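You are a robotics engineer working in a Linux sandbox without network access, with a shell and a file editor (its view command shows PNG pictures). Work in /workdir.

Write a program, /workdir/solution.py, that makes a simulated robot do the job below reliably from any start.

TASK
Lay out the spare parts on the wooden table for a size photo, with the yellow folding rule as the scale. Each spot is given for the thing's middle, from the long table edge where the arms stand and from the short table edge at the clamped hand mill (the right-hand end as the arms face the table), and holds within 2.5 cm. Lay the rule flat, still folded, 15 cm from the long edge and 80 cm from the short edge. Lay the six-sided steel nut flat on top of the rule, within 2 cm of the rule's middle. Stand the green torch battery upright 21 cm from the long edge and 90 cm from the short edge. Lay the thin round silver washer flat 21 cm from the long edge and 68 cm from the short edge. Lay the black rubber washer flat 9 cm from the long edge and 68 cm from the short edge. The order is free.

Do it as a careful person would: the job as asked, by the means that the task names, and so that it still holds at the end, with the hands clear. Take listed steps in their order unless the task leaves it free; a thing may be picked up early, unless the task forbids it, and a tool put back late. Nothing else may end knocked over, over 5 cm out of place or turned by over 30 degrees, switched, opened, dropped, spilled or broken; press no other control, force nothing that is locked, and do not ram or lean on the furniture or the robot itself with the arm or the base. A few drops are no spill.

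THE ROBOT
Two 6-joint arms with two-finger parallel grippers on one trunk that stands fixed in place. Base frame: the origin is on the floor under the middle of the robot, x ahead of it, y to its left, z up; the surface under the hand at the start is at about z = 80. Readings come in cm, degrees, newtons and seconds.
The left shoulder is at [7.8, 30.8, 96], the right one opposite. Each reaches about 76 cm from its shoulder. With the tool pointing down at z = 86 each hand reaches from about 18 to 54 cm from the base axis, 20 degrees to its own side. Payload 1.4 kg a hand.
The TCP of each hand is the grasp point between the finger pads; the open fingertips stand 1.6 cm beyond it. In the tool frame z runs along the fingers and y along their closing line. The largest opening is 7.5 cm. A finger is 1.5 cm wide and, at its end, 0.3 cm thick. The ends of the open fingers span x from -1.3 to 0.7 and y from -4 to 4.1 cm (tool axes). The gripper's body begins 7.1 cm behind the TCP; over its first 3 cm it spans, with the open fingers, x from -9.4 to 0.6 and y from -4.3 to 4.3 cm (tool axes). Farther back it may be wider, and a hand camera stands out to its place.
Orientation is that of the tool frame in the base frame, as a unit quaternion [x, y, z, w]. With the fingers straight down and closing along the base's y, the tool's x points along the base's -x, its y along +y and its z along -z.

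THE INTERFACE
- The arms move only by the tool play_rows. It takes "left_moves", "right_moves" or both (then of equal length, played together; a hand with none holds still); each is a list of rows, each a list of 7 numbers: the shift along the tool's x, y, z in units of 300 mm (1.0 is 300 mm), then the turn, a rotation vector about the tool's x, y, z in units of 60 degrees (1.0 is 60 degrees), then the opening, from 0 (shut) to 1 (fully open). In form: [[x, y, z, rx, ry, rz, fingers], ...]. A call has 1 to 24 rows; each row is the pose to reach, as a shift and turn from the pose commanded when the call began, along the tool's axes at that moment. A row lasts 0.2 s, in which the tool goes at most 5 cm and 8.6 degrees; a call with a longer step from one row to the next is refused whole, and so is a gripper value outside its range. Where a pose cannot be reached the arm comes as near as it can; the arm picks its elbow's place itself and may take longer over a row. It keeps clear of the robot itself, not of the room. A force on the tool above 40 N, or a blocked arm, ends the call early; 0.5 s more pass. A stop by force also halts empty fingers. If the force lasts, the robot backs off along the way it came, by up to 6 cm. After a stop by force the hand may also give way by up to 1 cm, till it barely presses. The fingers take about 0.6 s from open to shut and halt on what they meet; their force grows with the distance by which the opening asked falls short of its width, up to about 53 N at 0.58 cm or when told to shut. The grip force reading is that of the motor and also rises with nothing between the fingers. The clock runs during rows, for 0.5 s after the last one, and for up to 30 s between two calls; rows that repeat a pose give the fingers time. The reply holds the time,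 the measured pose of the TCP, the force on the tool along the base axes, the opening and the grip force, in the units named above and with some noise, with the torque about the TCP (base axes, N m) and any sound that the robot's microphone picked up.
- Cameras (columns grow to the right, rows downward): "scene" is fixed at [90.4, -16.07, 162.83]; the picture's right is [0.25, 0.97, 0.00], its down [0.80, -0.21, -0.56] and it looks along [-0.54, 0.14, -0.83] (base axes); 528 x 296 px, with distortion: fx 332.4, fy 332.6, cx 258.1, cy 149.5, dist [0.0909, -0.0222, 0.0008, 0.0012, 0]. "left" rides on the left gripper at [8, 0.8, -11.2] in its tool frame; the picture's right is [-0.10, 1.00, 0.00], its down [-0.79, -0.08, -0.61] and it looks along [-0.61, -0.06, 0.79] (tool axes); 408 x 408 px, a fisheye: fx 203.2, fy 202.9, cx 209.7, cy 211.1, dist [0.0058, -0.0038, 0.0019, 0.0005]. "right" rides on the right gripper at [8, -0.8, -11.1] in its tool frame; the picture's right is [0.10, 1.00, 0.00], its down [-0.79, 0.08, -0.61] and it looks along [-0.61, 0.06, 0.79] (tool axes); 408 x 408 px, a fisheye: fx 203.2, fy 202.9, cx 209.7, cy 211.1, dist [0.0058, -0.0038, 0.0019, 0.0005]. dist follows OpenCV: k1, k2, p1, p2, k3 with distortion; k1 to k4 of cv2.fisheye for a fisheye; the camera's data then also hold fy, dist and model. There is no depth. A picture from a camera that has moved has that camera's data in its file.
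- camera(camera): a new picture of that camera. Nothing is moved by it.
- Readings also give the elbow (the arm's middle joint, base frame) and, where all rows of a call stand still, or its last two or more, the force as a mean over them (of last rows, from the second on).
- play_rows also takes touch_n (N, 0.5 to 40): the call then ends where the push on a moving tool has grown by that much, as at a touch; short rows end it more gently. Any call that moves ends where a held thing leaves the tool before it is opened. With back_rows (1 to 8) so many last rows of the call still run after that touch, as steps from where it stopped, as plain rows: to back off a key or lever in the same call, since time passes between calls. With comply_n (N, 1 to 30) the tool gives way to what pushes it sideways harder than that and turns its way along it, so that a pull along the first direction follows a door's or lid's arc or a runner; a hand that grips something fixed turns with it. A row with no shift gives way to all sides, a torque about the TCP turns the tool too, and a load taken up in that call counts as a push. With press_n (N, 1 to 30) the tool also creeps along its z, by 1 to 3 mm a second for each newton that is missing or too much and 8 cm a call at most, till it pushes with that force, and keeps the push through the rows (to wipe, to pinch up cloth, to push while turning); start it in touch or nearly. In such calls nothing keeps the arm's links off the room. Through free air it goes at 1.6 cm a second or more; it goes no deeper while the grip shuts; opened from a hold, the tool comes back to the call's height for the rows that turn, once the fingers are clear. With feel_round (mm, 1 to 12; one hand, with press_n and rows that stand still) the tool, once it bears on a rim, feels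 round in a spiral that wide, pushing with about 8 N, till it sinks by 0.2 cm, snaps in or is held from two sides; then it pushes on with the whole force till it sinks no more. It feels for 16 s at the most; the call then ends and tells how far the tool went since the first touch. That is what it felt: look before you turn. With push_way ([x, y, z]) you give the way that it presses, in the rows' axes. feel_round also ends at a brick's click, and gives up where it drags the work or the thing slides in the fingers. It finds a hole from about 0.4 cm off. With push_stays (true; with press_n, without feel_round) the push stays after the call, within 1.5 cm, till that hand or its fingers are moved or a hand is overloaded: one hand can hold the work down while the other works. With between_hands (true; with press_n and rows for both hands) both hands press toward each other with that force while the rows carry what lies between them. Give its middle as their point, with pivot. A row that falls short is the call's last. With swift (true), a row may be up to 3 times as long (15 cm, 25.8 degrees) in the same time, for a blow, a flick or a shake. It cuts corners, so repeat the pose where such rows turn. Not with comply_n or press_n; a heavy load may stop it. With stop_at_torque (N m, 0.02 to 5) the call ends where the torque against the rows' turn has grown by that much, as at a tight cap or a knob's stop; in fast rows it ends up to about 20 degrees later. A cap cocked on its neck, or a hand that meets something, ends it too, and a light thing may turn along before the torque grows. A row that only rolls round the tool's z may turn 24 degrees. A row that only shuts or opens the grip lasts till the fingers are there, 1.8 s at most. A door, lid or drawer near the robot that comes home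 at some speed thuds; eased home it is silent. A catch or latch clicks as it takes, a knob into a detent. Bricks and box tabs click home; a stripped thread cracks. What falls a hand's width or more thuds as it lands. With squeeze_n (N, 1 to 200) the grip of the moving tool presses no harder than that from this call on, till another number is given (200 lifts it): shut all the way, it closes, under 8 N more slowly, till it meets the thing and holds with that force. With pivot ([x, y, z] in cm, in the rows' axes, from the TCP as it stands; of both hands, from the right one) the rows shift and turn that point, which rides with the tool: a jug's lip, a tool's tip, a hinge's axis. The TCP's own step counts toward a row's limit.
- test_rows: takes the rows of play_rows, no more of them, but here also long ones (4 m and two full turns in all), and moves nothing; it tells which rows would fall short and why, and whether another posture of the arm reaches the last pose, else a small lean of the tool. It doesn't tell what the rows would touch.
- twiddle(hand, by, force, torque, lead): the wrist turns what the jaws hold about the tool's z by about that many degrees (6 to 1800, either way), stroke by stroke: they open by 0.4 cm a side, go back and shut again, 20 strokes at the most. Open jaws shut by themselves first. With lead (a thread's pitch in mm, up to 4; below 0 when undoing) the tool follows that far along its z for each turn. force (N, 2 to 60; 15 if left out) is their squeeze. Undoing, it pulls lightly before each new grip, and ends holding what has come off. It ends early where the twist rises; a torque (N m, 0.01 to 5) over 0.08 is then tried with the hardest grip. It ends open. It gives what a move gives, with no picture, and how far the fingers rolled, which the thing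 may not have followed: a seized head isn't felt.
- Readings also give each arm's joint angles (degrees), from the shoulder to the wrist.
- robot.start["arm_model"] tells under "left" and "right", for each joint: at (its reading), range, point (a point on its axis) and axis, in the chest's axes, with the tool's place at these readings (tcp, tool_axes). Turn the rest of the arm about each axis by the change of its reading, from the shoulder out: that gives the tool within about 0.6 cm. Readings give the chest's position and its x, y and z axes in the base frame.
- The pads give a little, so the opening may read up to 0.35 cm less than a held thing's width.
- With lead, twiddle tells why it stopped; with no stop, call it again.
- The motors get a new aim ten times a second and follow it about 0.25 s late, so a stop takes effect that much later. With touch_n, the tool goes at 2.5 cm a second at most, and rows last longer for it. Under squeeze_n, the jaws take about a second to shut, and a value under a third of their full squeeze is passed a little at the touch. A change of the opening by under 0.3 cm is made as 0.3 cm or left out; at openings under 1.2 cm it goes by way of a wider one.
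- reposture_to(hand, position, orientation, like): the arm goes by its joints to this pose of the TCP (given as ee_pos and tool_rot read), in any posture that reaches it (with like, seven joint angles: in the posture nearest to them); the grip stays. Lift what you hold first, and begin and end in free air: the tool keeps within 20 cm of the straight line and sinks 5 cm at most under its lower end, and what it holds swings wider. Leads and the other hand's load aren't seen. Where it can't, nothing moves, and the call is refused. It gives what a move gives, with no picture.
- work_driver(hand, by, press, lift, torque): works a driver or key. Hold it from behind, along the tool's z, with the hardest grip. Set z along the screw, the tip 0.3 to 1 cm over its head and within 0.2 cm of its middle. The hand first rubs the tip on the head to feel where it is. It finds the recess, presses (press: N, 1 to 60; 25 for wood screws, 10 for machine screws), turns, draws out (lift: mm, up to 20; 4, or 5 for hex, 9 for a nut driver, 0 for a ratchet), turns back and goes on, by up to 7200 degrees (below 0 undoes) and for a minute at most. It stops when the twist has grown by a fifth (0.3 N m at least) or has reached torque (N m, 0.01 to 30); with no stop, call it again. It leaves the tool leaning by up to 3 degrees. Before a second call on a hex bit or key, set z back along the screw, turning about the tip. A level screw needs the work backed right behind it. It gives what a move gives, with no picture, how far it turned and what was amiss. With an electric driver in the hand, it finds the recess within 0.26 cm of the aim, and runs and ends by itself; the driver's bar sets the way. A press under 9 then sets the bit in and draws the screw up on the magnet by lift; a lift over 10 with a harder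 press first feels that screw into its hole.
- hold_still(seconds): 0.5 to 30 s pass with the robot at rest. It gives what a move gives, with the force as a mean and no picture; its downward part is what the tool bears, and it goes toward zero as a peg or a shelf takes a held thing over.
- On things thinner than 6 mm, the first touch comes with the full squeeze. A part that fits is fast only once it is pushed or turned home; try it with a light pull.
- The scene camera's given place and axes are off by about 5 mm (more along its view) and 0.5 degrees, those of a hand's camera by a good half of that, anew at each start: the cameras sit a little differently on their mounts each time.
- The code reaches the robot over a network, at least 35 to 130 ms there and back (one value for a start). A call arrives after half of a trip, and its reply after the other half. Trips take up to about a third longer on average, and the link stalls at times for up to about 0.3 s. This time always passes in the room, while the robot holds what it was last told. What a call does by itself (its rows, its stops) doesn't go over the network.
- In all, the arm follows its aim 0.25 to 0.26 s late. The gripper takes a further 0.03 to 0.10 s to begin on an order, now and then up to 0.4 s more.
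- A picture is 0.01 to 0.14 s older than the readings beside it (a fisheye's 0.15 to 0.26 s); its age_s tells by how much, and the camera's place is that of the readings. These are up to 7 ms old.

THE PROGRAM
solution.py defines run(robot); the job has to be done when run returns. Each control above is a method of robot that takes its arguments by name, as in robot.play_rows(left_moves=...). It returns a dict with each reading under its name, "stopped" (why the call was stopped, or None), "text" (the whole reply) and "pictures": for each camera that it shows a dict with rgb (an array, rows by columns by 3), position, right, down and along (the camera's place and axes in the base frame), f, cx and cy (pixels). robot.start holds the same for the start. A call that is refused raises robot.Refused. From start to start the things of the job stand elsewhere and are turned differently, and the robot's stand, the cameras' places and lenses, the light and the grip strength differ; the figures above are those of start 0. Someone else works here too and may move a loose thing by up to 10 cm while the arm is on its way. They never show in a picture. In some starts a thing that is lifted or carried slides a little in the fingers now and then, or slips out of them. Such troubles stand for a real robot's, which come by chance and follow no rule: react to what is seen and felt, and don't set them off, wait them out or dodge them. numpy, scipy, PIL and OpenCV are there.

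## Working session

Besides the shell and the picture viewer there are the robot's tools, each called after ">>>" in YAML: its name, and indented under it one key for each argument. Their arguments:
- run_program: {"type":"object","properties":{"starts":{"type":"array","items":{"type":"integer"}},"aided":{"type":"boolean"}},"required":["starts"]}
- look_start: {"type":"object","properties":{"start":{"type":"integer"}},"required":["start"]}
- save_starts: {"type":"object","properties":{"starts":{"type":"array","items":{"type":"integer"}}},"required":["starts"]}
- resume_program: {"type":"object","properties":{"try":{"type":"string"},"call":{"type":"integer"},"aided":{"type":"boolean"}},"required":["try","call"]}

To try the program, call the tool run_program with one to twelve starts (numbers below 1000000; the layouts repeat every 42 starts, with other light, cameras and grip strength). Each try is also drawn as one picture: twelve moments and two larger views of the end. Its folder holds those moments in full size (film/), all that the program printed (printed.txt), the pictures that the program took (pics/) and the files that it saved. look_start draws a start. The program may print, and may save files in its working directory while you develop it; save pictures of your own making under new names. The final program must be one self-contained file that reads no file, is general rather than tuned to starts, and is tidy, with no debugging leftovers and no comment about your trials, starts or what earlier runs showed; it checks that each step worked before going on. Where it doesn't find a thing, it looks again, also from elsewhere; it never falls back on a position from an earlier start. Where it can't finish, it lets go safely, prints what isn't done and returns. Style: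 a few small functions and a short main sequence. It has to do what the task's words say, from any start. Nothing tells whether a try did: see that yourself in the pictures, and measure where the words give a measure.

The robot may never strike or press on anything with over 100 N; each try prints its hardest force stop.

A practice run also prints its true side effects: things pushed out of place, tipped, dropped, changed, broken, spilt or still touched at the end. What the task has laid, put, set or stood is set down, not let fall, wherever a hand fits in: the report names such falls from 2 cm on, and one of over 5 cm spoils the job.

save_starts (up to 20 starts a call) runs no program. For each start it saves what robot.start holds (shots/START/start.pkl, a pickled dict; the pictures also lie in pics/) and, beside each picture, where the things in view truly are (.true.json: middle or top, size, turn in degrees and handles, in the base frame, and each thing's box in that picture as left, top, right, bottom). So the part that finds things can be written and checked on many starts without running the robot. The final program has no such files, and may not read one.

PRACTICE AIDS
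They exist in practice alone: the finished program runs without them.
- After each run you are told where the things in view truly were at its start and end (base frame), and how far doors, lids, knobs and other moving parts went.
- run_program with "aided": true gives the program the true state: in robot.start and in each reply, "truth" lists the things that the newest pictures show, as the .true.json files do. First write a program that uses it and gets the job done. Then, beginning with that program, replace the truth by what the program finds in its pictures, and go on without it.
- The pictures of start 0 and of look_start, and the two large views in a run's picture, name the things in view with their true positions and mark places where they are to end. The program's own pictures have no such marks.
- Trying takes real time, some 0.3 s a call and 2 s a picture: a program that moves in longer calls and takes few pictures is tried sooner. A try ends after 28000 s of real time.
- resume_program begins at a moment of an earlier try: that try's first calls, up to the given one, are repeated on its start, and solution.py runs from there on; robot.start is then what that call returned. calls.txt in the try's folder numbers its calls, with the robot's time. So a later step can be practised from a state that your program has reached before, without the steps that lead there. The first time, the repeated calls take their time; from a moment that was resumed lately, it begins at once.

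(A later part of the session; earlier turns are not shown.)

>>> run_program:
  starts: [84,85,86,87,88,89,90,91,92,93,94,95]
  aided: true

```text
start 84: the program ran to its end; ended at 251 s after 184 calls; force stops 0; side effects: none; picture: runs/031_start84/film.png
truly, at the start (base frame, cm): folding rule middle [45.0, 13.0, 80.1], turned 150.0 degrees; work table middle [72.5, -3.0, 40.0], turned 90.0 degrees; large nut middle [63.4, -25.5, 80.4], turned -153.0 degrees; torch battery middle [50.8, 23.6, 83.0], turned 37.0 degrees; steel washer middle [34.8, -32.8, 80.1], turned -127.0 degrees; tap washer middle [35.6, -20.8, 80.2], turned 118.0 degrees; striped table cloth middle [50.9, 64.8, 80.1], its own corners [[66.3, 56.7, 80.1], [66.1, 57.5, 80.3], [36.3, 57.2, 80.2], [36.2, 57.4, 80.1]], 54% lying open; last rule leg middle [45.0, 13.0, 81.5], turned to 0.0 degrees (shut 0.0, open 180.0); fourth rule leg middle [45.0, 13.0, 81.2], turned to 0.0 degrees (shut 0.0, open 180.0); third rule leg middle [45.0, 13.0, 80.8], turned to -0.0 degrees (shut 0.0, open 180.0); second rule leg middle [45.0, 13.0, 80.5], turned to -0.0 degrees (shut 0.0, open 180.0); yellow dishcloth middle [63.3, 33.9, 81.9], its own corners [[59.0, 23.9, 80.1], [66.6, 33.8, 80.1], [62.3, 43.8, 80.1], [68.2, 32.0, 83.5]], 37% lying open
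truly, at the end (base frame, cm): folding rule middle [45.3, -3.0, 80.1], turned -180.0 degrees; work table middle [72.5, -3.0, 40.0], turned 90.0 degrees; large nut middle [45.2, -3.0, 82.1], turned -149.0 degrees; torch battery middle [50.5, 7.3, 83.0], turned 18.0 degrees; steel washer middle [51.0, -15.2, 80.1], turned -178.0 degrees; tap washer middle [39.1, -15.0, 80.2], turned 126.0 degrees; last rule leg middle [45.3, -3.0, 81.5], turned to 0.0 degrees (shut 0.0, open 180.0); yellow dishcloth middle [63.3, 33.9, 81.9], its own corners [[59.0, 23.9, 80.1], [66.6, 33.8, 80.1], [62.3, 43.8, 80.1], [68.2, 32.0, 83.5]], 37% lying open; fourth rule leg middle [45.3, -3.0, 81.2], turned to 0.0 degrees (shut 0.0, open 180.0); third rule leg middle [45.3, -3.0, 80.8], turned to 0.0 degrees (shut 0.0, open 180.0); second rule leg middle [45.3, -3.0, 80.5], turned to 0.0 degrees (shut 0.0, open 180.0); water jug middle [45.7, -70.9, 88.5], turned -70.0 degrees; half lime middle [67.0, -33.0, 80.9], turned 90.0 degrees; striped table cloth middle [50.9, 64.8, 80.1], its own corners [[66.3, 56.7, 80.1], [66.1, 57.5, 80.3], [36.3, 57.2, 80.2], [36.2, 57.4, 80.1]], 54% lying open; half lime middle [67.0, -38.0, 80.9], turned 90.0 degrees; spoon middle [65.0, -50.0, 80.3], turned -170.0 degrees
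truly, parts that move: last rule leg turns from 0 (shut) to 180 (open) degrees: 0 at the start, 0 to 0 on the way, 0 at the end; fourth rule leg turns from 0 (shut) to 180 (open) degrees: 0 at the start, 0 to 0 on the way, 0 at the end; third rule leg turns from 0 (shut) to 180 (open) degrees: -0 at the start, -0 to -0 on the way, 0 at the end; second rule leg turns from 0 (shut) to 180 (open) degrees: -0 at the start, -0 to -0 on the way, 0 at the end
All five things are in place.

start 85: the program ran to its end; ended at 304 s after 218 calls; force stops 0; side effects: none; picture: runs/031_start85/film.png
truly, at the start (base frame, cm): folding rule middle [45.0, 8.0, 80.1], turned 150.0 degrees; work table middle [72.5, -8.0, 40.0], turned 90.0 degrees; large nut middle [53.7, -16.7, 80.4], turned -41.0 degrees; torch battery middle [52.5, 29.4, 83.0], turned 42.0 degrees; steel washer middle [57.0, -35.1, 80.1], turned 51.0 degrees; tap washer middle [43.6, -36.8, 80.2], turned 108.0 degrees; last rule leg middle [45.0, 8.0, 81.5], turned to 0.0 degrees (shut 0.0, open 180.0); fourth rule leg middle [45.0, 8.0, 81.2], turned to 0.0 degrees (shut 0.0, open 180.0); striped table cloth middle [50.9, 59.8, 80.1], its own corners [[66.3, 51.7, 80.1], [66.1, 52.5, 80.3], [36.3, 52.2, 80.2], [36.2, 52.4, 80.1]], 54% lying open; third rule leg middle [45.0, 8.0, 80.8], turned to -0.0 degrees (shut 0.0, open 180.0); second rule leg middle [45.0, 8.0, 80.5], turned to -0.0 degrees (shut 0.0, open 180.0); yellow dishcloth middle [63.3, 28.9, 81.9], its own corners [[59.0, 18.9, 80.1], [66.6, 28.8, 80.1], [62.3, 38.8, 80.1], [68.2, 27.0, 83.5]], 37% lying open; flat bread roll middle [68.9, -14.3, 82.3]
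truly, at the end (base frame, cm): folding rule middle [45.2, -7.6, 80.1], turned 180.0 degrees; work table middle [72.5, -8.0, 40.0], turned 90.0 degrees; large nut middle [44.8, -7.7, 82.1], turned -90.0 degrees; torch battery middle [50.6, 2.7, 83.0], turned 10.0 degrees; steel washer middle [51.2, -19.6, 80.1], turned 13.0 degrees; tap washer middle [39.2, -19.7, 80.2], turned 131.0 degrees; last rule leg middle [45.2, -7.6, 81.5], turned to 0.0 degrees (shut 0.0, open 180.0); fourth rule leg middle [45.2, -7.6, 81.2], turned to 0.0 degrees (shut 0.0, open 180.0); third rule leg middle [45.2, -7.6, 80.8], turned to 0.0 degrees (shut 0.0, open 180.0); second rule leg middle [45.2, -7.6, 80.5], turned to 0.0 degrees (shut 0.0, open 180.0); yellow dishcloth middle [63.3, 28.9, 81.9], its own corners [[59.0, 18.9, 80.1], [66.6, 28.8, 80.1], [62.3, 38.8, 80.1], [68.2, 27.0, 83.5]], 37% lying open; striped table cloth middle [50.9, 59.8, 80.1], its own corners [[66.3, 51.7, 80.1], [66.1, 52.5, 80.3], [36.3, 52.2, 80.2], [36.2, 52.4, 80.1]], 54% lying open; half lime middle [67.0, -38.0, 80.9], turned 90.0 degrees; half lime middle [67.0, -43.0, 80.9], turned 90.0 degrees
truly, parts that move: last rule leg turns from 0 (shut) to 180 (open) degrees: 0 at the start, 0 to 0 on the way, 0 at the end; fourth rule leg turns from 0 (shut) to 180 (open) degrees: 0 at the start, 0 to 0 on the way, 0 at the end; third rule leg turns from 0 (shut) to 180 (open) degrees: -0 at the start, -0 to -0 on the way, 0 at the end; second rule leg turns from 0 (shut) to 180 (open) degrees: -0 at the start, -0 to -0 on the way, 0 at the end; lime squeezer handle turns from 0 (shut) to 115 (open) degrees: -0 at the start, -0 to -0 on the way, -0 at the end
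All five things are in place.

start 86: the program ran to its end; ended at 314 s after 219 calls; force stops 0; side effects: none; picture: runs/031_start86/film.png
truly, at the start (base frame, cm): folding rule middle [50.0, 13.0, 80.1], turned 150.0 degrees; work table middle [77.5, -3.0, 40.0], turned 90.0 degrees; large nut middle [60.3, -15.5, 80.4], turned -100.0 degrees; torch battery middle [52.8, 25.0, 83.0], turned 85.0 degrees; steel washer middle [43.7, -13.0, 80.1], turned -73.0 degrees; tap washer middle [52.1, -10.2, 80.2], turned 94.0 degrees; last rule leg middle [50.0, 13.0, 81.5], turned to 0.0 degrees (shut 0.0, open 180.0); fourth rule leg middle [50.0, 13.0, 81.2], turned to 0.0 degrees (shut 0.0, open 180.0); third rule leg middle [50.0, 13.0, 80.8], turned to -0.0 degrees (shut 0.0, open 180.0); second rule leg middle [50.0, 13.0, 80.5], turned to -0.0 degrees (shut 0.0, open 180.0); striped table cloth middle [55.9, 64.8, 80.1], its own corners [[71.3, 56.7, 80.1], [71.1, 57.5, 80.3], [41.3, 57.2, 80.2], [41.2, 57.4, 80.1]], 54% lying open
truly, at the end (base frame, cm): folding rule middle [50.1, -3.0, 80.1], turned 180.0 degrees; work table middle [77.5, -3.0, 40.0], turned 90.0 degrees; large nut middle [50.3, -3.1, 82.1], turned -90.0 degrees; torch battery middle [55.5, 7.6, 83.0], turned 66.0 degrees; steel washer middle [56.2, -14.7, 80.1], turned -91.0 degrees; tap washer middle [44.2, -14.6, 80.2], turned 94.0 degrees; last rule leg middle [50.1, -3.0, 81.5], turned to 0.0 degrees (shut 0.0, open 180.0); fourth rule leg middle [50.1, -3.0, 81.2], turned to 0.0 degrees (shut 0.0, open 180.0); third rule leg middle [50.1, -3.0, 80.8], turned to 0.0 degrees (shut 0.0, open 180.0); second rule leg middle [50.1, -3.0, 80.5], turned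 to 0.0 degrees (shut 0.0, open 180.0); water jug middle [50.7, -70.9, 88.5], turned -70.0 degrees; yellow dishcloth middle [68.3, 33.9, 81.9], its own corners [[64.0, 23.9, 80.1], [71.6, 33.8, 80.1], [67.3, 43.8, 80.1], [73.2, 32.0, 83.5]], 37% lying open
truly, parts that move: last rule leg turns from 0 (shut) to 180 (open) degrees: 0 at the start, 0 to 0.7 on the way, 0 at the end; fourth rule leg turns from 0 (shut) to 180 (open) degrees: 0 at the start, 0 to 0.3 on the way, 0 at the end; third rule leg turns from 0 (shut) to 180 (open) degrees: -0 at the start, -0 to 1.2 on the way, 0 at the end; second rule leg turns from 0 (shut) to 180 (open) degrees: -0 at the start, -0 to 0.3 on the way, 0 at the end
All five things are in place.

start 87: the program ran to its end; ended at 356 s after 256 calls; force stops 0; side effects: none; picture: runs/031_start87/film.png
truly, at the start (base frame, cm): folding rule middle [50.0, 18.0, 80.1], turned 150.0 degrees; work table middle [77.5, 2.0, 40.0], turned 90.0 degrees; large nut middle [54.2, -26.0, 80.4], turned 15.0 degrees; torch battery middle [42.1, 38.5, 83.0], turned -163.0 degrees; steel washer middle [48.4, -29.6, 80.1], turned -55.0 degrees; tap washer middle [39.8, -19.8, 80.2], turned 80.0 degrees; last rule leg middle [50.0, 18.0, 81.5], turned to 0.0 degrees (shut 0.0, open 180.0); fourth rule leg middle [50.0, 18.0, 81.2], turned to 0.0 degrees (shut 0.0, open 180.0); third rule leg middle [50.0, 18.0, 80.8], turned to -0.0 degrees (shut 0.0, open 180.0); second rule leg middle [50.0, 18.0, 80.5], turned to -0.0 degrees (shut 0.0, open 180.0); striped table cloth middle [55.9, 69.8, 80.1], its own corners [[71.3, 61.7, 80.1], [71.1, 62.5, 80.3], [41.3, 62.2, 80.2], [41.2, 62.4, 80.1]], 54% lying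 open
truly, at the end (base frame, cm): folding rule middle [50.4, 2.3, 80.1], turned 157.0 degrees; work table middle [77.5, 2.0, 40.0], turned 90.0 degrees; large nut middle [50.4, 2.3, 82.1], turned 4.0 degrees; torch battery middle [55.2, 12.5, 83.0], turned 163.0 degrees; steel washer middle [56.4, -9.8, 80.1], turned -85.0 degrees; tap washer middle [44.5, -9.9, 80.2], turned 93.0 degrees; water jug middle [50.7, -65.9, 88.5], turned -70.0 degrees; last rule leg middle [50.4, 2.3, 81.5], turned to 0.0 degrees (shut 0.0, open 180.0); fourth rule leg middle [50.4, 2.3, 81.2], turned to 0.0 degrees (shut 0.0, open 180.0); third rule leg middle [50.4, 2.3, 80.8], turned to 0.0 degrees (shut 0.0, open 180.0); second rule leg middle [50.4, 2.3, 80.5], turned to 0.0 degrees (shut 0.0, open 180.0); yellow dishcloth middle [68.3, 38.9, 81.9], its own corners [[64.0, 28.9, 80.1], [71.6, 38.8, 80.1], [67.3, 48.8, 80.1], [73.2, 37.0, 83.5]], 37% lying open
truly, parts that move: last rule leg turns from 0 (shut) to 180 (open) degrees: 0 at the start, 0 to 0 on the way, 0 at the end; fourth rule leg turns from 0 (shut) to 180 (open) degrees: 0 at the start, 0 to 0 on the way, 0 at the end; third rule leg turns from 0 (shut) to 180 (open) degrees: -0 at the start, -0 to -0 on the way, 0 at the end; second rule leg turns from 0 (shut) to 180 (open) degrees: -0 at the start, -0 to -0 on the way, 0 at the end
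All five things are in place.

start 88: the program ran to its end; ended at 261 s after 183 calls; force stops 0; side effects: none; picture: runs/031_start88/film.png
truly, at the start (base frame, cm): folding rule middle [45.0, 18.0, 80.1], turned 150.0 degrees; work table middle [72.5, 2.0, 40.0], turned 90.0 degrees; large nut middle [45.7, -18.5, 80.4], turned 40.0 degrees; torch battery middle [59.0, 22.8, 83.0], turned 89.0 degrees; steel washer middle [46.4, -29.8, 80.1], turned -129.0 degrees; tap washer middle [37.4, -23.7, 80.2], turned 115.0 degrees; last rule leg middle [45.0, 18.0, 81.5], turned to 0.0 degrees (shut 0.0, open 180.0); fourth rule leg middle [45.0, 18.0, 81.2], turned to 0.0 degrees (shut 0.0, open 180.0); third rule leg middle [45.0, 18.0, 80.8], turned to -0.0 degrees (shut 0.0, open 180.0); second rule leg middle [45.0, 18.0, 80.5], turned to -0.0 degrees (shut 0.0, open 180.0); striped table cloth middle [50.9, 69.8, 80.1], its own corners [[66.3, 61.7, 80.1], [66.1, 62.5, 80.3], [36.3, 62.2, 80.2], [36.2, 62.4, 80.1]], 54% lying open; yellow dishcloth middle [63.3, 38.9, 81.9], its own corners [[59.0, 28.9, 80.1], [66.6, 38.8, 80.1], [62.3, 48.8, 80.1], [68.2, 37.0, 83.5]], 37% lying open
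truly, at the end (base frame, cm): folding rule middle [45.4, 2.2, 80.1], turned -180.0 degrees; work table middle [72.5, 2.0, 40.0], turned 90.0 degrees; large nut middle [45.5, 2.4, 82.1], turned 33.0 degrees; torch battery middle [50.7, 12.2, 83.0], turned 75.0 degrees; steel washer middle [51.2, -10.0, 80.1], turned -121.0 degrees; tap washer middle [39.2, -10.1, 80.2], turned 138.0 degrees; water jug middle [45.7, -65.9, 88.5], turned -70.0 degrees; yellow dishcloth middle [63.3, 38.9, 81.9], its own corners [[59.0, 28.9, 80.1], [66.6, 38.8, 80.1], [62.3, 48.8, 80.1], [68.2, 37.0, 83.5]], 37% lying open; last rule leg middle [45.4, 2.2, 81.5], turned to 0.0 degrees (shut 0.0, open 180.0); fourth rule leg middle [45.4, 2.2, 81.2], turned to 0.1 degrees (shut 0.0, open 180.0); third rule leg middle [45.4, 2.2, 80.8], turned to 0.2 degrees (shut 0.0, open 180.0); second rule leg middle [45.4, 2.2, 80.5], turned to 0.1 degrees (shut 0.0, open 180.0); spoon middle [65.0, -45.0, 80.3], turned -170.0 degrees; half lime middle [67.0, -33.0, 80.9], turned 90.0 degrees; half lime middle [67.0, -28.0, 80.9], turned 90.0 degrees
truly, parts that move: last rule leg turns from 0 (shut) to 180 (open) degrees: 0 at the start, 0 to 0 on the way, 0 at the end; fourth rule leg turns from 0 (shut) to 180 (open) degrees: 0 at the start, 0 to 0.1 on the way, 0.1 at the end; third rule leg turns from 0 (shut) to 180 (open) degrees: -0 at the start, -0 to 0.2 on the way, 0.2 at the end; second rule leg turns from 0 (shut) to 180 (open) degrees: -0 at the start, -0 to 0.1 on the way, 0.1 at the end
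All five things are in place.

start 89: the program ran to its end; ended at 296 s after 212 calls; force stops 0; side effects: none; picture: runs/031_start89/film.png
truly, at the start (base frame, cm): folding rule middle [45.0, 18.0, 80.1], turned 150.0 degrees; work table middle [72.5, 2.0, 40.0], turned 90.0 degrees; large nut middle [57.8, -9.5, 80.4], turned 18.0 degrees; torch battery middle [52.3, 32.6, 83.0], turned 145.0 degrees; steel washer middle [33.8, -26.4, 80.1], turned 95.0 degrees; tap washer middle [36.5, -11.4, 80.2], turned -9.0 degrees; last rule leg middle [45.0, 18.0, 81.5], turned to 0.0 degrees (shut 0.0, open 180.0); fourth rule leg middle [45.0, 18.0, 81.2], turned to 0.0 degrees (shut 0.0, open 180.0); third rule leg middle [45.0, 18.0, 80.8], turned to -0.0 degrees (shut 0.0, open 180.0); second rule leg middle [45.0, 18.0, 80.5], turned to -0.0 degrees (shut 0.0, open 180.0); striped table cloth middle [50.9, 69.8, 80.1], its own corners [[66.3, 61.7, 80.1], [66.1, 62.5, 80.3], [36.3, 62.2, 80.2], [36.2, 62.4, 80.1]], 54% lying open; yellow dishcloth middle [63.3, 38.9, 81.9], its own corners [[59.0, 28.9, 80.1], [66.6, 38.8, 80.1], [62.3, 48.8, 80.1], [68.2, 37.0, 83.5]], 37% lying open
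truly, at the end (base frame, cm): folding rule middle [45.4, 2.4, 80.1], turned 180.0 degrees; work table middle [72.5, 2.0, 40.0], turned 90.0 degrees; large nut middle [45.1, 2.5, 82.1], turned -20.0 degrees; torch battery middle [51.0, 12.4, 83.0], turned 125.0 degrees; steel washer middle [51.3, -9.9, 80.1], turned 87.0 degrees; tap washer middle [39.1, -9.8, 80.2], turned -6.0 degrees; water jug middle [45.7, -65.9, 88.5], turned -70.0 degrees; yellow dishcloth middle [63.3, 38.9, 81.9], its own corners [[59.0, 28.9, 80.1], [66.6, 38.8, 80.1], [62.3, 48.8, 80.1], [68.2, 37.0, 83.5]], 37% lying open; last rule leg middle [45.4, 2.5, 81.5], turned to 0.0 degrees (shut 0.0, open 180.0); fourth rule leg middle [45.4, 2.5, 81.2], turned to 0.0 degrees (shut 0.0, open 180.0); third rule leg middle [45.4, 2.5, 80.8], turned to 0.3 degrees (shut 0.0, open 180.0); second rule leg middle [45.4, 2.4, 80.5], turned to 0.0 degrees (shut 0.0, open 180.0); spoon middle [65.0, -45.0, 80.3], turned -170.0 degrees; half lime middle [67.0, -33.0, 80.9], turned 90.0 degrees; half lime middle [67.0, -28.0, 80.9], turned 90.0 degrees
truly, parts that move: last rule leg turns from 0 (shut) to 180 (open) degrees: 0 at the start, 0 to 0 on the way, 0 at the end; fourth rule leg turns from 0 (shut) to 180 (open) degrees: 0 at the start, 0 to 0 on the way, 0 at the end; third rule leg turns from 0 (shut) to 180 (open) degrees: -0 at the start, -0 to 0.3 on the way, 0.3 at the end; second rule leg turns from 0 (shut) to 180 (open) degrees: -0 at the start, -0 to -0 on the way, 0 at the end
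All five things are in place.

start 90: the program ran to its end; ended at 248 s after 184 calls; force stops 0; side effects: none; picture: runs/031_start90/film.png
truly, at the start (base frame, cm): folding rule middle [45.0, 13.0, 80.1], turned 150.0 degrees; work table middle [72.5, -3.0, 40.0], turned 90.0 degrees; large nut middle [55.5, -19.6, 80.4], turned -117.0 degrees; torch battery middle [46.1, 35.0, 83.0], turned 60.0 degrees; steel washer middle [44.0, -11.1, 80.1], turned -168.0 degrees; tap washer middle [50.1, -15.5, 80.2], turned -120.0 degrees; striped table cloth middle [50.9, 64.8, 80.1], its own corners [[66.3, 56.7, 80.1], [66.1, 57.5, 80.3], [36.3, 57.2, 80.2], [36.2, 57.4, 80.1]], 54% lying open; last rule leg middle [45.0, 13.0, 81.5], turned to 0.0 degrees (shut 0.0, open 180.0); fourth rule leg middle [45.0, 13.0, 81.2], turned to 0.0 degrees (shut 0.0, open 180.0); third rule leg middle [45.0, 13.0, 80.8], turned to -0.0 degrees (shut 0.0, open 180.0); second rule leg middle [45.0, 13.0, 80.5], turned to -0.0 degrees (shut 0.0, open 180.0); yellow dishcloth middle [63.3, 33.9, 81.9], its own corners [[59.0, 23.9, 80.1], [66.6, 33.8, 80.1], [62.3, 43.8, 80.1], [68.2, 32.0, 83.5]], 37% lying open
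truly, at the end (base frame, cm): folding rule middle [45.4, -3.1, 80.1], turned 180.0 degrees; work table middle [72.5, -3.0, 40.0], turned 90.0 degrees; large nut middle [45.5, -3.1, 82.1], turned -115.0 degrees; torch battery middle [50.4, 7.1, 83.0], turned 20.0 degrees; steel washer middle [51.8, -14.8, 80.1], turned -161.0 degrees; tap washer middle [39.3, -15.2, 80.2], turned -121.0 degrees; last rule leg middle [45.4, -3.2, 81.5], turned to 0.0 degrees (shut 0.0, open 180.0); fourth rule leg middle [45.4, -3.2, 81.2], turned to 0.1 degrees (shut 0.0, open 180.0); yellow dishcloth middle [63.3, 33.9, 81.9], its own corners [[59.0, 23.9, 80.1], [66.6, 33.8, 80.1], [62.3, 43.8, 80.1], [68.2, 32.0, 83.5]], 37% lying open; third rule leg middle [45.4, -3.1, 80.8], turned to 0.0 degrees (shut 0.0, open 180.0); second rule leg middle [45.4, -3.1, 80.5], turned to 0.0 degrees (shut 0.0, open 180.0); water jug middle [45.7, -70.9, 88.5], turned -70.0 degrees; half lime middle [67.0, -33.0, 80.9], turned 90.0 degrees; striped table cloth middle [50.9, 64.8, 80.1], its own corners [[66.3, 56.7, 80.1], [66.1, 57.5, 80.3], [36.3, 57.2, 80.2], [36.2, 57.4, 80.1]], 54% lying open; half lime middle [67.0, -38.0, 80.9], turned 90.0 degrees; spoon middle [65.0, -50.0, 80.3], turned -170.0 degrees
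truly, parts that move: last rule leg turns from 0 (shut) to 180 (open) degrees: 0 at the start, 0 to 0 on the way, 0 at the end; fourth rule leg turns from 0 (shut) to 180 (open) degrees: 0 at the start, 0 to 0.1 on the way, 0.1 at the end; third rule leg turns from 0 (shut) to 180 (open) degrees: -0 at the start, -0 to -0 on the way, 0 at the end; second rule leg turns from 0 (shut) to 180 (open) degrees: -0 at the start, -0 to -0 on the way, 0 at the end
All five things are in place.

start 91: the program ran to its end; ended at 251 s after 180 calls; force stops 0; side effects: none; picture: runs/031_start91/film.png
truly, at the start (base frame, cm): folding rule middle [45.0, 18.0, 80.1], turned 150.0 degrees; work table middle [72.5, 2.0, 40.0], turned 90.0 degrees; large nut middle [50.9, -22.0, 80.4], turned -106.0 degrees; torch battery middle [44.3, 27.2, 83.0], turned 172.0 degrees; steel washer middle [37.8, -10.3, 80.1], turned 43.0 degrees; tap washer middle [31.6, -8.3, 80.2], turned 72.0 degrees; last rule leg middle [45.0, 18.0, 81.5], turned to 0.0 degrees (shut 0.0, open 180.0); fourth rule leg middle [45.0, 18.0, 81.2], turned to 0.0 degrees (shut 0.0, open 180.0); third rule leg middle [45.0, 18.0, 80.8], turned to -0.0 degrees (shut 0.0, open 180.0); second rule leg middle [45.0, 18.0, 80.5], turned to -0.0 degrees (shut 0.0, open 180.0); teaspoon middle [65.0, 17.0, 80.3], turned 170.0 degrees; flat bread roll middle [68.9, -4.3, 82.3]; half lime middle [67.0, -28.0, 80.9], turned 90.0 degrees; bread plate middle [69.0, -4.0, 80.9], turned 90.0 degrees
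truly, at the end (base frame, cm): folding rule middle [45.4, 2.5, 80.1], turned -172.0 degrees; work table middle [72.5, 2.0, 40.0], turned 90.0 degrees; large nut middle [45.3, 2.4, 82.1], turned -110.0 degrees; torch battery middle [50.7, 12.5, 83.0], turned 155.0 degrees; steel washer middle [51.1, -9.5, 80.1], turned 25.0 degrees; tap washer middle [38.9, -9.8, 80.2], turned 95.0 degrees; water jug middle [45.7, -66.0, 88.5], turned -70.0 degrees; yellow dishcloth middle [63.3, 38.9, 81.9], its own corners [[59.0, 28.9, 80.1], [66.6, 38.8, 80.1], [62.3, 48.8, 80.1], [68.2, 37.0, 83.5]], 37% lying open; last rule leg middle [45.4, 2.5, 81.5], turned to 0.1 degrees (shut 0.0, open 180.0); fourth rule leg middle [45.4, 2.5, 81.2], turned to 0.1 degrees (shut 0.0, open 180.0); third rule leg middle [45.4, 2.5, 80.8], turned to 0.1 degrees (shut 0.0, open 180.0); second rule leg middle [45.4, 2.5, 80.5], turned to 0.0 degrees (shut 0.0, open 180.0); spoon middle [65.0, -45.0, 80.3], turned -170.0 degrees; half lime middle [67.0, -33.0, 80.9], turned 90.0 degrees; half lime middle [67.0, -28.0, 80.9], turned 90.0 degrees; teaspoon middle [65.0, 17.0, 80.3], turned 170.0 degrees
truly, parts that move: last rule leg turns from 0 (shut) to 180 (open) degrees: 0 at the start, 0 to 0.1 on the way, 0.1 at the end; fourth rule leg turns from 0 (shut) to 180 (open) degrees: 0 at the start, 0 to 0.1 on the way, 0.1 at the end; third rule leg turns from 0 (shut) to 180 (open) degrees: -0 at the start, -0 to 0.1 on the way, 0.1 at the end; second rule leg turns from 0 (shut) to 180 (open) degrees: -0 at the start, -0 to -0 on the way, 0 at the end
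All five things are in place.

start 92: the program ran to its end; ended at 287 s after 219 calls; force stops 0; side effects: none; picture: runs/031_start92/film.png
truly, at the start (base frame, cm): folding rule middle [45.0, 13.0, 80.1], turned 150.0 degrees; work table middle [72.5, -3.0, 40.0], turned 90.0 degrees; large nut middle [46.0, -19.6, 80.4], turned 177.0 degrees; torch battery middle [42.7, 31.5, 83.0], turned -127.0 degrees; steel washer middle [41.1, -34.2, 80.1], turned -5.0 degrees; tap washer middle [37.5, -20.7, 80.2], turned 79.0 degrees; striped table cloth middle [50.9, 64.8, 80.1], its own corners [[66.3, 56.7, 80.1], [66.1, 57.5, 80.3], [36.3, 57.2, 80.2], [36.2, 57.4, 80.1]], 54% lying open; last rule leg middle [45.0, 13.0, 81.5], turned to 0.0 degrees (shut 0.0, open 180.0); fourth rule leg middle [45.0, 13.0, 81.2], turned to 0.0 degrees (shut 0.0, open 180.0); third rule leg middle [45.0, 13.0, 80.8], turned to -0.0 degrees (shut 0.0, open 180.0); second rule leg middle [45.0, 13.0, 80.5], turned to -0.0 degrees (shut 0.0, open 180.0); yellow dishcloth middle [63.3, 33.9, 81.9], its own corners [[59.0, 23.9, 80.1], [66.6, 33.8, 80.1], [62.3, 43.8, 80.1], [68.2, 32.0, 83.5]], 37% lying open
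truly, at the end (base frame, cm): folding rule middle [45.2, -3.0, 80.1], turned 180.0 degrees; work table middle [72.5, -3.0, 40.0], turned 90.0 degrees; large nut middle [44.9, -3.2, 82.1], turned 153.0 degrees; torch battery middle [50.8, 7.0, 83.0], turned -157.0 degrees; steel washer middle [50.9, -15.2, 80.1], turned 18.0 degrees; tap washer middle [39.2, -15.2, 80.2], turned 62.0 degrees; last rule leg middle [45.2, -3.0, 81.5], turned to 0.0 degrees (shut 0.0, open 180.0); fourth rule leg middle [45.2, -3.0, 81.2], turned to 0.0 degrees (shut 0.0, open 180.0); third rule leg middle [45.2, -3.0, 80.8], turned to 0.0 degrees (shut 0.0, open 180.0); second rule leg middle [45.2, -3.0, 80.5], turned to 0.0 degrees (shut 0.0, open 180.0); yellow dishcloth middle [63.3, 33.9, 81.9], its own corners [[59.0, 23.9, 80.1], [66.6, 33.8, 80.1], [62.3, 43.8, 80.1], [68.2, 32.0, 83.5]], 37% lying open; water jug middle [45.7, -70.9, 88.5], turned -70.0 degrees; striped table cloth middle [50.9, 64.8, 80.1], its own corners [[66.3, 56.7, 80.1], [66.1, 57.5, 80.3], [36.3, 57.2, 80.2], [36.2, 57.4, 80.1]], 54% lying open; half lime middle [67.0, -33.0, 80.9], turned 90.0 degrees; half lime middle [67.0, -38.0, 80.9], turned 90.0 degrees; spoon middle [65.0, -50.0, 80.3], turned -170.0 degrees
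truly, parts that move: last rule leg turns from 0 (shut) to 180 (open) degrees: 0 at the start, 0 to 0 on the way, 0 at the end; fourth rule leg turns from 0 (shut) to 180 (open) degrees: 0 at the start, 0 to 0 on the way, 0 at the end; third rule leg turns from 0 (shut) to 180 (open) degrees: -0 at the start, -0 to -0 on the way, 0 at the end; second rule leg turns from 0 (shut) to 180 (open) degrees: -0 at the start, -0 to -0 on the way, 0 at the end
All five things are in place.

start 93: the program ran to its end; ended at 271 s after 187 calls; force stops 0; side effects: none; picture: runs/031_start93/film.png
truly, at the start (base frame, cm): folding rule middle [50.0, 18.0, 80.1], turned 150.0 degrees; work table middle [77.5, 2.0, 40.0], turned 90.0 degrees; large nut middle [44.4, -19.1, 80.4], turned -96.0 degrees; torch battery middle [44.3, 35.5, 83.0], turned 47.0 degrees; steel washer middle [42.0, -29.6, 80.1], turned 2.0 degrees; tap washer middle [54.0, -20.6, 80.2], turned 12.0 degrees; last rule leg middle [50.0, 18.0, 81.5], turned to 0.0 degrees (shut 0.0, open 180.0); fourth rule leg middle [50.0, 18.0, 81.2], turned to 0.0 degrees (shut 0.0, open 180.0); third rule leg middle [50.0, 18.0, 80.8], turned to -0.0 degrees (shut 0.0, open 180.0); second rule leg middle [50.0, 18.0, 80.5], turned to -0.0 degrees (shut 0.0, open 180.0); striped table cloth middle [55.9, 69.8, 80.1], its own corners [[71.3, 61.7, 80.1], [71.1, 62.5, 80.3], [41.3, 62.2, 80.2], [41.2, 62.4, 80.1]], 54% lying open
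truly, at the end (base frame, cm): folding rule middle [50.2, 2.0, 80.1], turned 180.0 degrees; work table middle [77.5, 2.0, 40.0], turned 90.0 degrees; large nut middle [50.3, 2.0, 82.1], turned -114.0 degrees; torch battery middle [55.4, 12.5, 83.0], turned 18.0 degrees; steel washer middle [56.2, -10.0, 80.1], turned 22.0 degrees; tap washer middle [44.0, -9.9, 80.2], turned 100.0 degrees; water jug middle [50.7, -65.9, 88.5], turned -70.0 degrees; last rule leg middle [50.2, 2.0, 81.5], turned to 0.1 degrees (shut 0.0, open 180.0); fourth rule leg middle [50.2, 2.0, 81.2], turned to 0.0 degrees (shut 0.0, open 180.0); third rule leg middle [50.2, 2.0, 80.8], turned to 0.1 degrees (shut 0.0, open 180.0); second rule leg middle [50.2, 2.0, 80.5], turned to 0.0 degrees (shut 0.0, open 180.0); yellow dishcloth middle [68.3, 38.9, 81.9], its own corners [[64.0, 28.9, 80.1], [71.6, 38.8, 80.1], [67.3, 48.8, 80.1], [73.2, 37.0, 83.5]], 37% lying open
truly, parts that move: last rule leg turns from 0 (shut) to 180 (open) degrees: 0 at the start, 0 to 0.1 on the way, 0.1 at the end; fourth rule leg turns from 0 (shut) to 180 (open) degrees: 0 at the start, 0 to 0 on the way, 0 at the end; third rule leg turns from 0 (shut) to 180 (open) degrees: -0 at the start, -0 to 0.1 on the way, 0.1 at the end; second rule leg turns from 0 (shut) to 180 (open) degrees: -0 at the start, -0 to -0 on the way, 0 at the end
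All five things are in place.

start 94: the program ran to its end; ended at 261 s after 182 calls; force stops 0; side effects: none; picture: runs/031_start94/film.png
truly, at the start (base frame, cm): folding rule middle [45.0, 13.0, 80.1], turned 150.0 degrees; work table middle [72.5, -3.0, 40.0], turned 90.0 degrees; large nut middle [50.4, -26.6, 80.4], turned 58.0 degrees; torch battery middle [43.5, 24.4, 83.0], turned -161.0 degrees; steel washer middle [45.7, -29.4, 80.1], turned -139.0 degrees; tap washer middle [32.9, -16.3, 80.2], turned -106.0 degrees; striped table cloth middle [50.9, 64.8, 80.1], its own corners [[66.3, 56.7, 80.1], [66.1, 57.5, 80.3], [36.3, 57.2, 80.2], [36.2, 57.4, 80.1]], 54% lying open; last rule leg middle [45.0, 13.0, 81.5], turned to 0.0 degrees (shut 0.0, open 180.0); fourth rule leg middle [45.0, 13.0, 81.2], turned to 0.0 degrees (shut 0.0, open 180.0); third rule leg middle [45.0, 13.0, 80.8], turned to -0.0 degrees (shut 0.0, open 180.0); second rule leg middle [45.0, 13.0, 80.5], turned to -0.0 degrees (shut 0.0, open 180.0); yellow dishcloth middle [63.3, 33.9, 81.9], its own corners [[59.0, 23.9, 80.1], [66.6, 33.8, 80.1], [62.3, 43.8, 80.1], [68.2, 32.0, 83.5]], 37% lying open
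truly, at the end (base frame, cm): folding rule middle [45.1, -2.8, 80.1], turned 180.0 degrees; work table middle [72.5, -3.0, 40.0], turned 90.0 degrees; large nut middle [45.2, -3.0, 82.1], turned 50.0 degrees; torch battery middle [50.6, 7.5, 83.0], turned -176.0 degrees; steel washer middle [51.3, -15.1, 80.1], turned -166.0 degrees; tap washer middle [39.2, -15.0, 80.2], turned -109.0 degrees; last rule leg middle [45.1, -2.8, 81.5], turned to 0.0 degrees (shut 0.0, open 180.0); fourth rule leg middle [45.1, -2.8, 81.2], turned to 0.0 degrees (shut 0.0, open 180.0); yellow dishcloth middle [63.3, 33.9, 81.9], its own corners [[59.0, 23.9, 80.1], [66.6, 33.8, 80.1], [62.3, 43.8, 80.1], [68.2, 32.0, 83.5]], 37% lying open; third rule leg middle [45.1, -2.8, 80.8], turned to 0.1 degrees (shut 0.0, open 180.0); second rule leg middle [45.1, -2.9, 80.5], turned to 0.1 degrees (shut 0.0, open 180.0); water jug middle [45.7, -70.9, 88.5], turned -70.0 degrees; half lime middle [67.0, -33.0, 80.9], turned 90.0 degrees; striped table cloth middle [50.9, 64.8, 80.1], its own corners [[66.3, 56.7, 80.1], [66.1, 57.5, 80.3], [36.3, 57.2, 80.2], [36.2, 57.4, 80.1]], 54% lying open; half lime middle [67.0, -38.0, 80.9], turned 90.0 degrees; spoon middle [65.0, -50.0, 80.3], turned -170.0 degrees
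truly, parts that move: last rule leg turns from 0 (shut) to 180 (open) degrees: 0 at the start, 0 to 0 on the way, 0 at the end; fourth rule leg turns from 0 (shut) to 180 (open) degrees: 0 at the start, 0 to 0.1 on the way, 0 at the end; third rule leg turns from 0 (shut) to 180 (open) degrees: -0 at the start, -0 to 0.1 on the way, 0.1 at the end; second rule leg turns from 0 (shut) to 180 (open) degrees: -0 at the start, -0 to 0.1 on the way, 0.1 at the end
All five things are in place.

start 95: the program ran to its end; ended at 336 s after 250 calls; force stops 0; side effects: none; picture: runs/031_start95/film.png
truly, at the start (base frame, cm): folding rule middle [55.0, 13.0, 80.1], turned 150.0 degrees; work table middle [82.5, -3.0, 40.0], turned 90.0 degrees; large nut middle [55.4, -27.8, 80.4], turned 33.0 degrees; torch battery middle [47.0, 27.4, 83.0], turned 176.0 degrees; steel washer middle [55.2, -20.8, 80.1], turned 123.0 degrees; tap washer middle [45.5, -11.3, 80.2], turned 120.0 degrees; last rule leg middle [55.0, 13.0, 81.5], turned to 0.0 degrees (shut 0.0, open 180.0); fourth rule leg middle [55.0, 13.0, 81.2], turned to 0.0 degrees (shut 0.0, open 180.0); third rule leg middle [55.0, 13.0, 80.8], turned to -0.0 degrees (shut 0.0, open 180.0); second rule leg middle [55.0, 13.0, 80.5], turned to -0.0 degrees (shut 0.0, open 180.0); striped table cloth middle [60.9, 64.8, 80.1], its own corners [[76.3, 56.7, 80.1], [76.1, 57.5, 80.3], [46.3, 57.2, 80.2], [46.2, 57.4, 80.1]], 54% lying open
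truly, at the end (base frame, cm): folding rule middle [54.7, -3.2, 80.1], turned 172.0 degrees; work table middle [82.5, -3.0, 40.0], turned 90.0 degrees; large nut middle [54.7, -3.0, 82.1], turned 26.0 degrees; torch battery middle [59.9, 7.4, 83.0], turned 157.0 degrees; steel washer middle [61.2, -14.9, 80.1], turned 123.0 degrees; tap washer middle [49.1, -15.0, 80.2], turned 120.0 degrees; last rule leg middle [54.7, -3.1, 81.5], turned to 0.1 degrees (shut 0.0, open 180.0); fourth rule leg middle [54.7, -3.1, 81.2], turned to 0.0 degrees (shut 0.0, open 180.0); third rule leg middle [54.7, -3.1, 80.8], turned to 0.1 degrees (shut 0.0, open 180.0)
truly, parts that move: last rule leg turns from 0 (shut) to 180 (open) degrees: 0 at the start, 0 to 0.1 on the way, 0.1 at the end; fourth rule leg turns from 0 (shut) to 180 (open) degrees: 0 at the start, 0 to 0 on the way, 0 at the end; third rule leg turns from 0 (shut) to 180 (open) degrees: -0 at the start, -0 to 0.1 on the way, 0.1 at the end; second rule leg turns from 0 (shut) to 180 (open) degrees: -0 at the start, -0 to -0 on the way, 0 at the end
All five things are in place.
```

```bash
cd /workdir/dev; python3 events.py 031; grep -c SEARCH ../runs/031_*/notes.txt; cat ../runs/031_*/printed.txt | sort | uniq -c
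```

```text
031_start84 185 OK  [0.3 0.6 0.2 0.1 0.1] fan 0.0 | 162:slide large nut [0.1 0.8 0.2] tilt 0 open 1.85
031_start85 219 OK  [0.4 0.8 0.4 0.4 0.4] fan 0.0 | 122:moved large nut [1.5 2.  0. ] tilt 0 | 123:moved large nut [1.6 2.4 0. ] tilt 0 | 143:MISS steel washer
031_start86 220 OK  [0.1 0.8 0.4 0.4 0.2] fan 0.0 | 55:STOP  the held thing left the too | 55:slide folding rule [1.1 0.3 2.3] tilt 0 open 0.0
031_start87 257 OK  [0.5 0.9 0.4 0.5 0. ] fan 0.0 | 78:MISS steel washer | 105:STOP  the held thing left the too | 105:slide steel washer [ 0.6 -0.1  1.7] tilt 0 open 0.0 | 121:MISS steel washer | 208:slide torch battery [ 0.1 -0.7 -0.1] tilt 1 open 3.08 | 234:slide large nut [-0.3 -0.7  0.3] tilt 1 open 1.62
031_start88 184 OK  [0.4 0.4 0.2 0.2 0.2] fan 0.2 | 
031_start89 213 OK  [0.6 0.4 0.3 0.2 0.3] fan 0.3 | 110:MISS steel washer | 160:slide torch battery [0.3 0.1 1.1] tilt 0 open 3.1
031_start90 185 OK  [0.4 0.6 0.8 0.4 0.1] fan 0.1 | 
031_start91 181 OK  [0.6 0.6 0.5 0.2 0.1] fan 0.1 | 106:slide folding rule [-0.6  0.6  0. ] tilt 1 open 1.56
031_start92 220 OK  [0.2 0.2 0.2 0.3 0.4] fan 0.0 | 67:moved tap washer [3.2 3.5 0. ] tilt 0 | 115:slide steel washer [ 0.2 -1.   0.1] tilt 1 open 2.22 | 116:slide steel washer [ 0.8 -0.2  0.5] tilt 1 open 2.22 | 120:slide steel washer [-0.6  0.1 -0.5] tilt 0 open 2.22 | 144:slide folding rule [-0.7  0.6  0.5] tilt 0 open 1.55 | 171:slide torch battery [0.3 0.8 0.3] tilt 1 open 3.22 | 197:slide large nut [-0.2 -0.8  0. ] tilt 0 open 1.85
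031_start93 188 OK  [0.2 0.8 0.2 0.1 0.1] fan 0.1 | 
031_start94 183 OK  [0.2 0.6 0.3 0.2 0.2] fan 0.1 | 108:slide folding rule [-0.5  0.4  0.4] tilt 1 open 1.57 | 133:slide torch battery [0.8 0.3 1.5] tilt 0 open 3.13 | 160:slide large nut [-0.5 -0.7  0.3] tilt 1 open 1.64
031_start95 251 OK  [0.4 1.2 0.2 0.1 0.2] fan 0.1 | 107:slide folding rule [0.4 1.  0.7] tilt 2 open 1.56
../runs/031_start84/notes.txt:0
../runs/031_start85/notes.txt:2
../runs/031_start86/notes.txt:0
../runs/031_start87/notes.txt:2
../runs/031_start88/notes.txt:0
../runs/031_start89/notes.txt:2
../runs/031_start90/notes.txt:0
../runs/031_start91/notes.txt:0
../runs/031_start92/notes.txt:2
../runs/031_start93/notes.txt:0
../runs/031_start94/notes.txt:0
../runs/031_start95/notes.txt:0
     12 All five things are in place.
```

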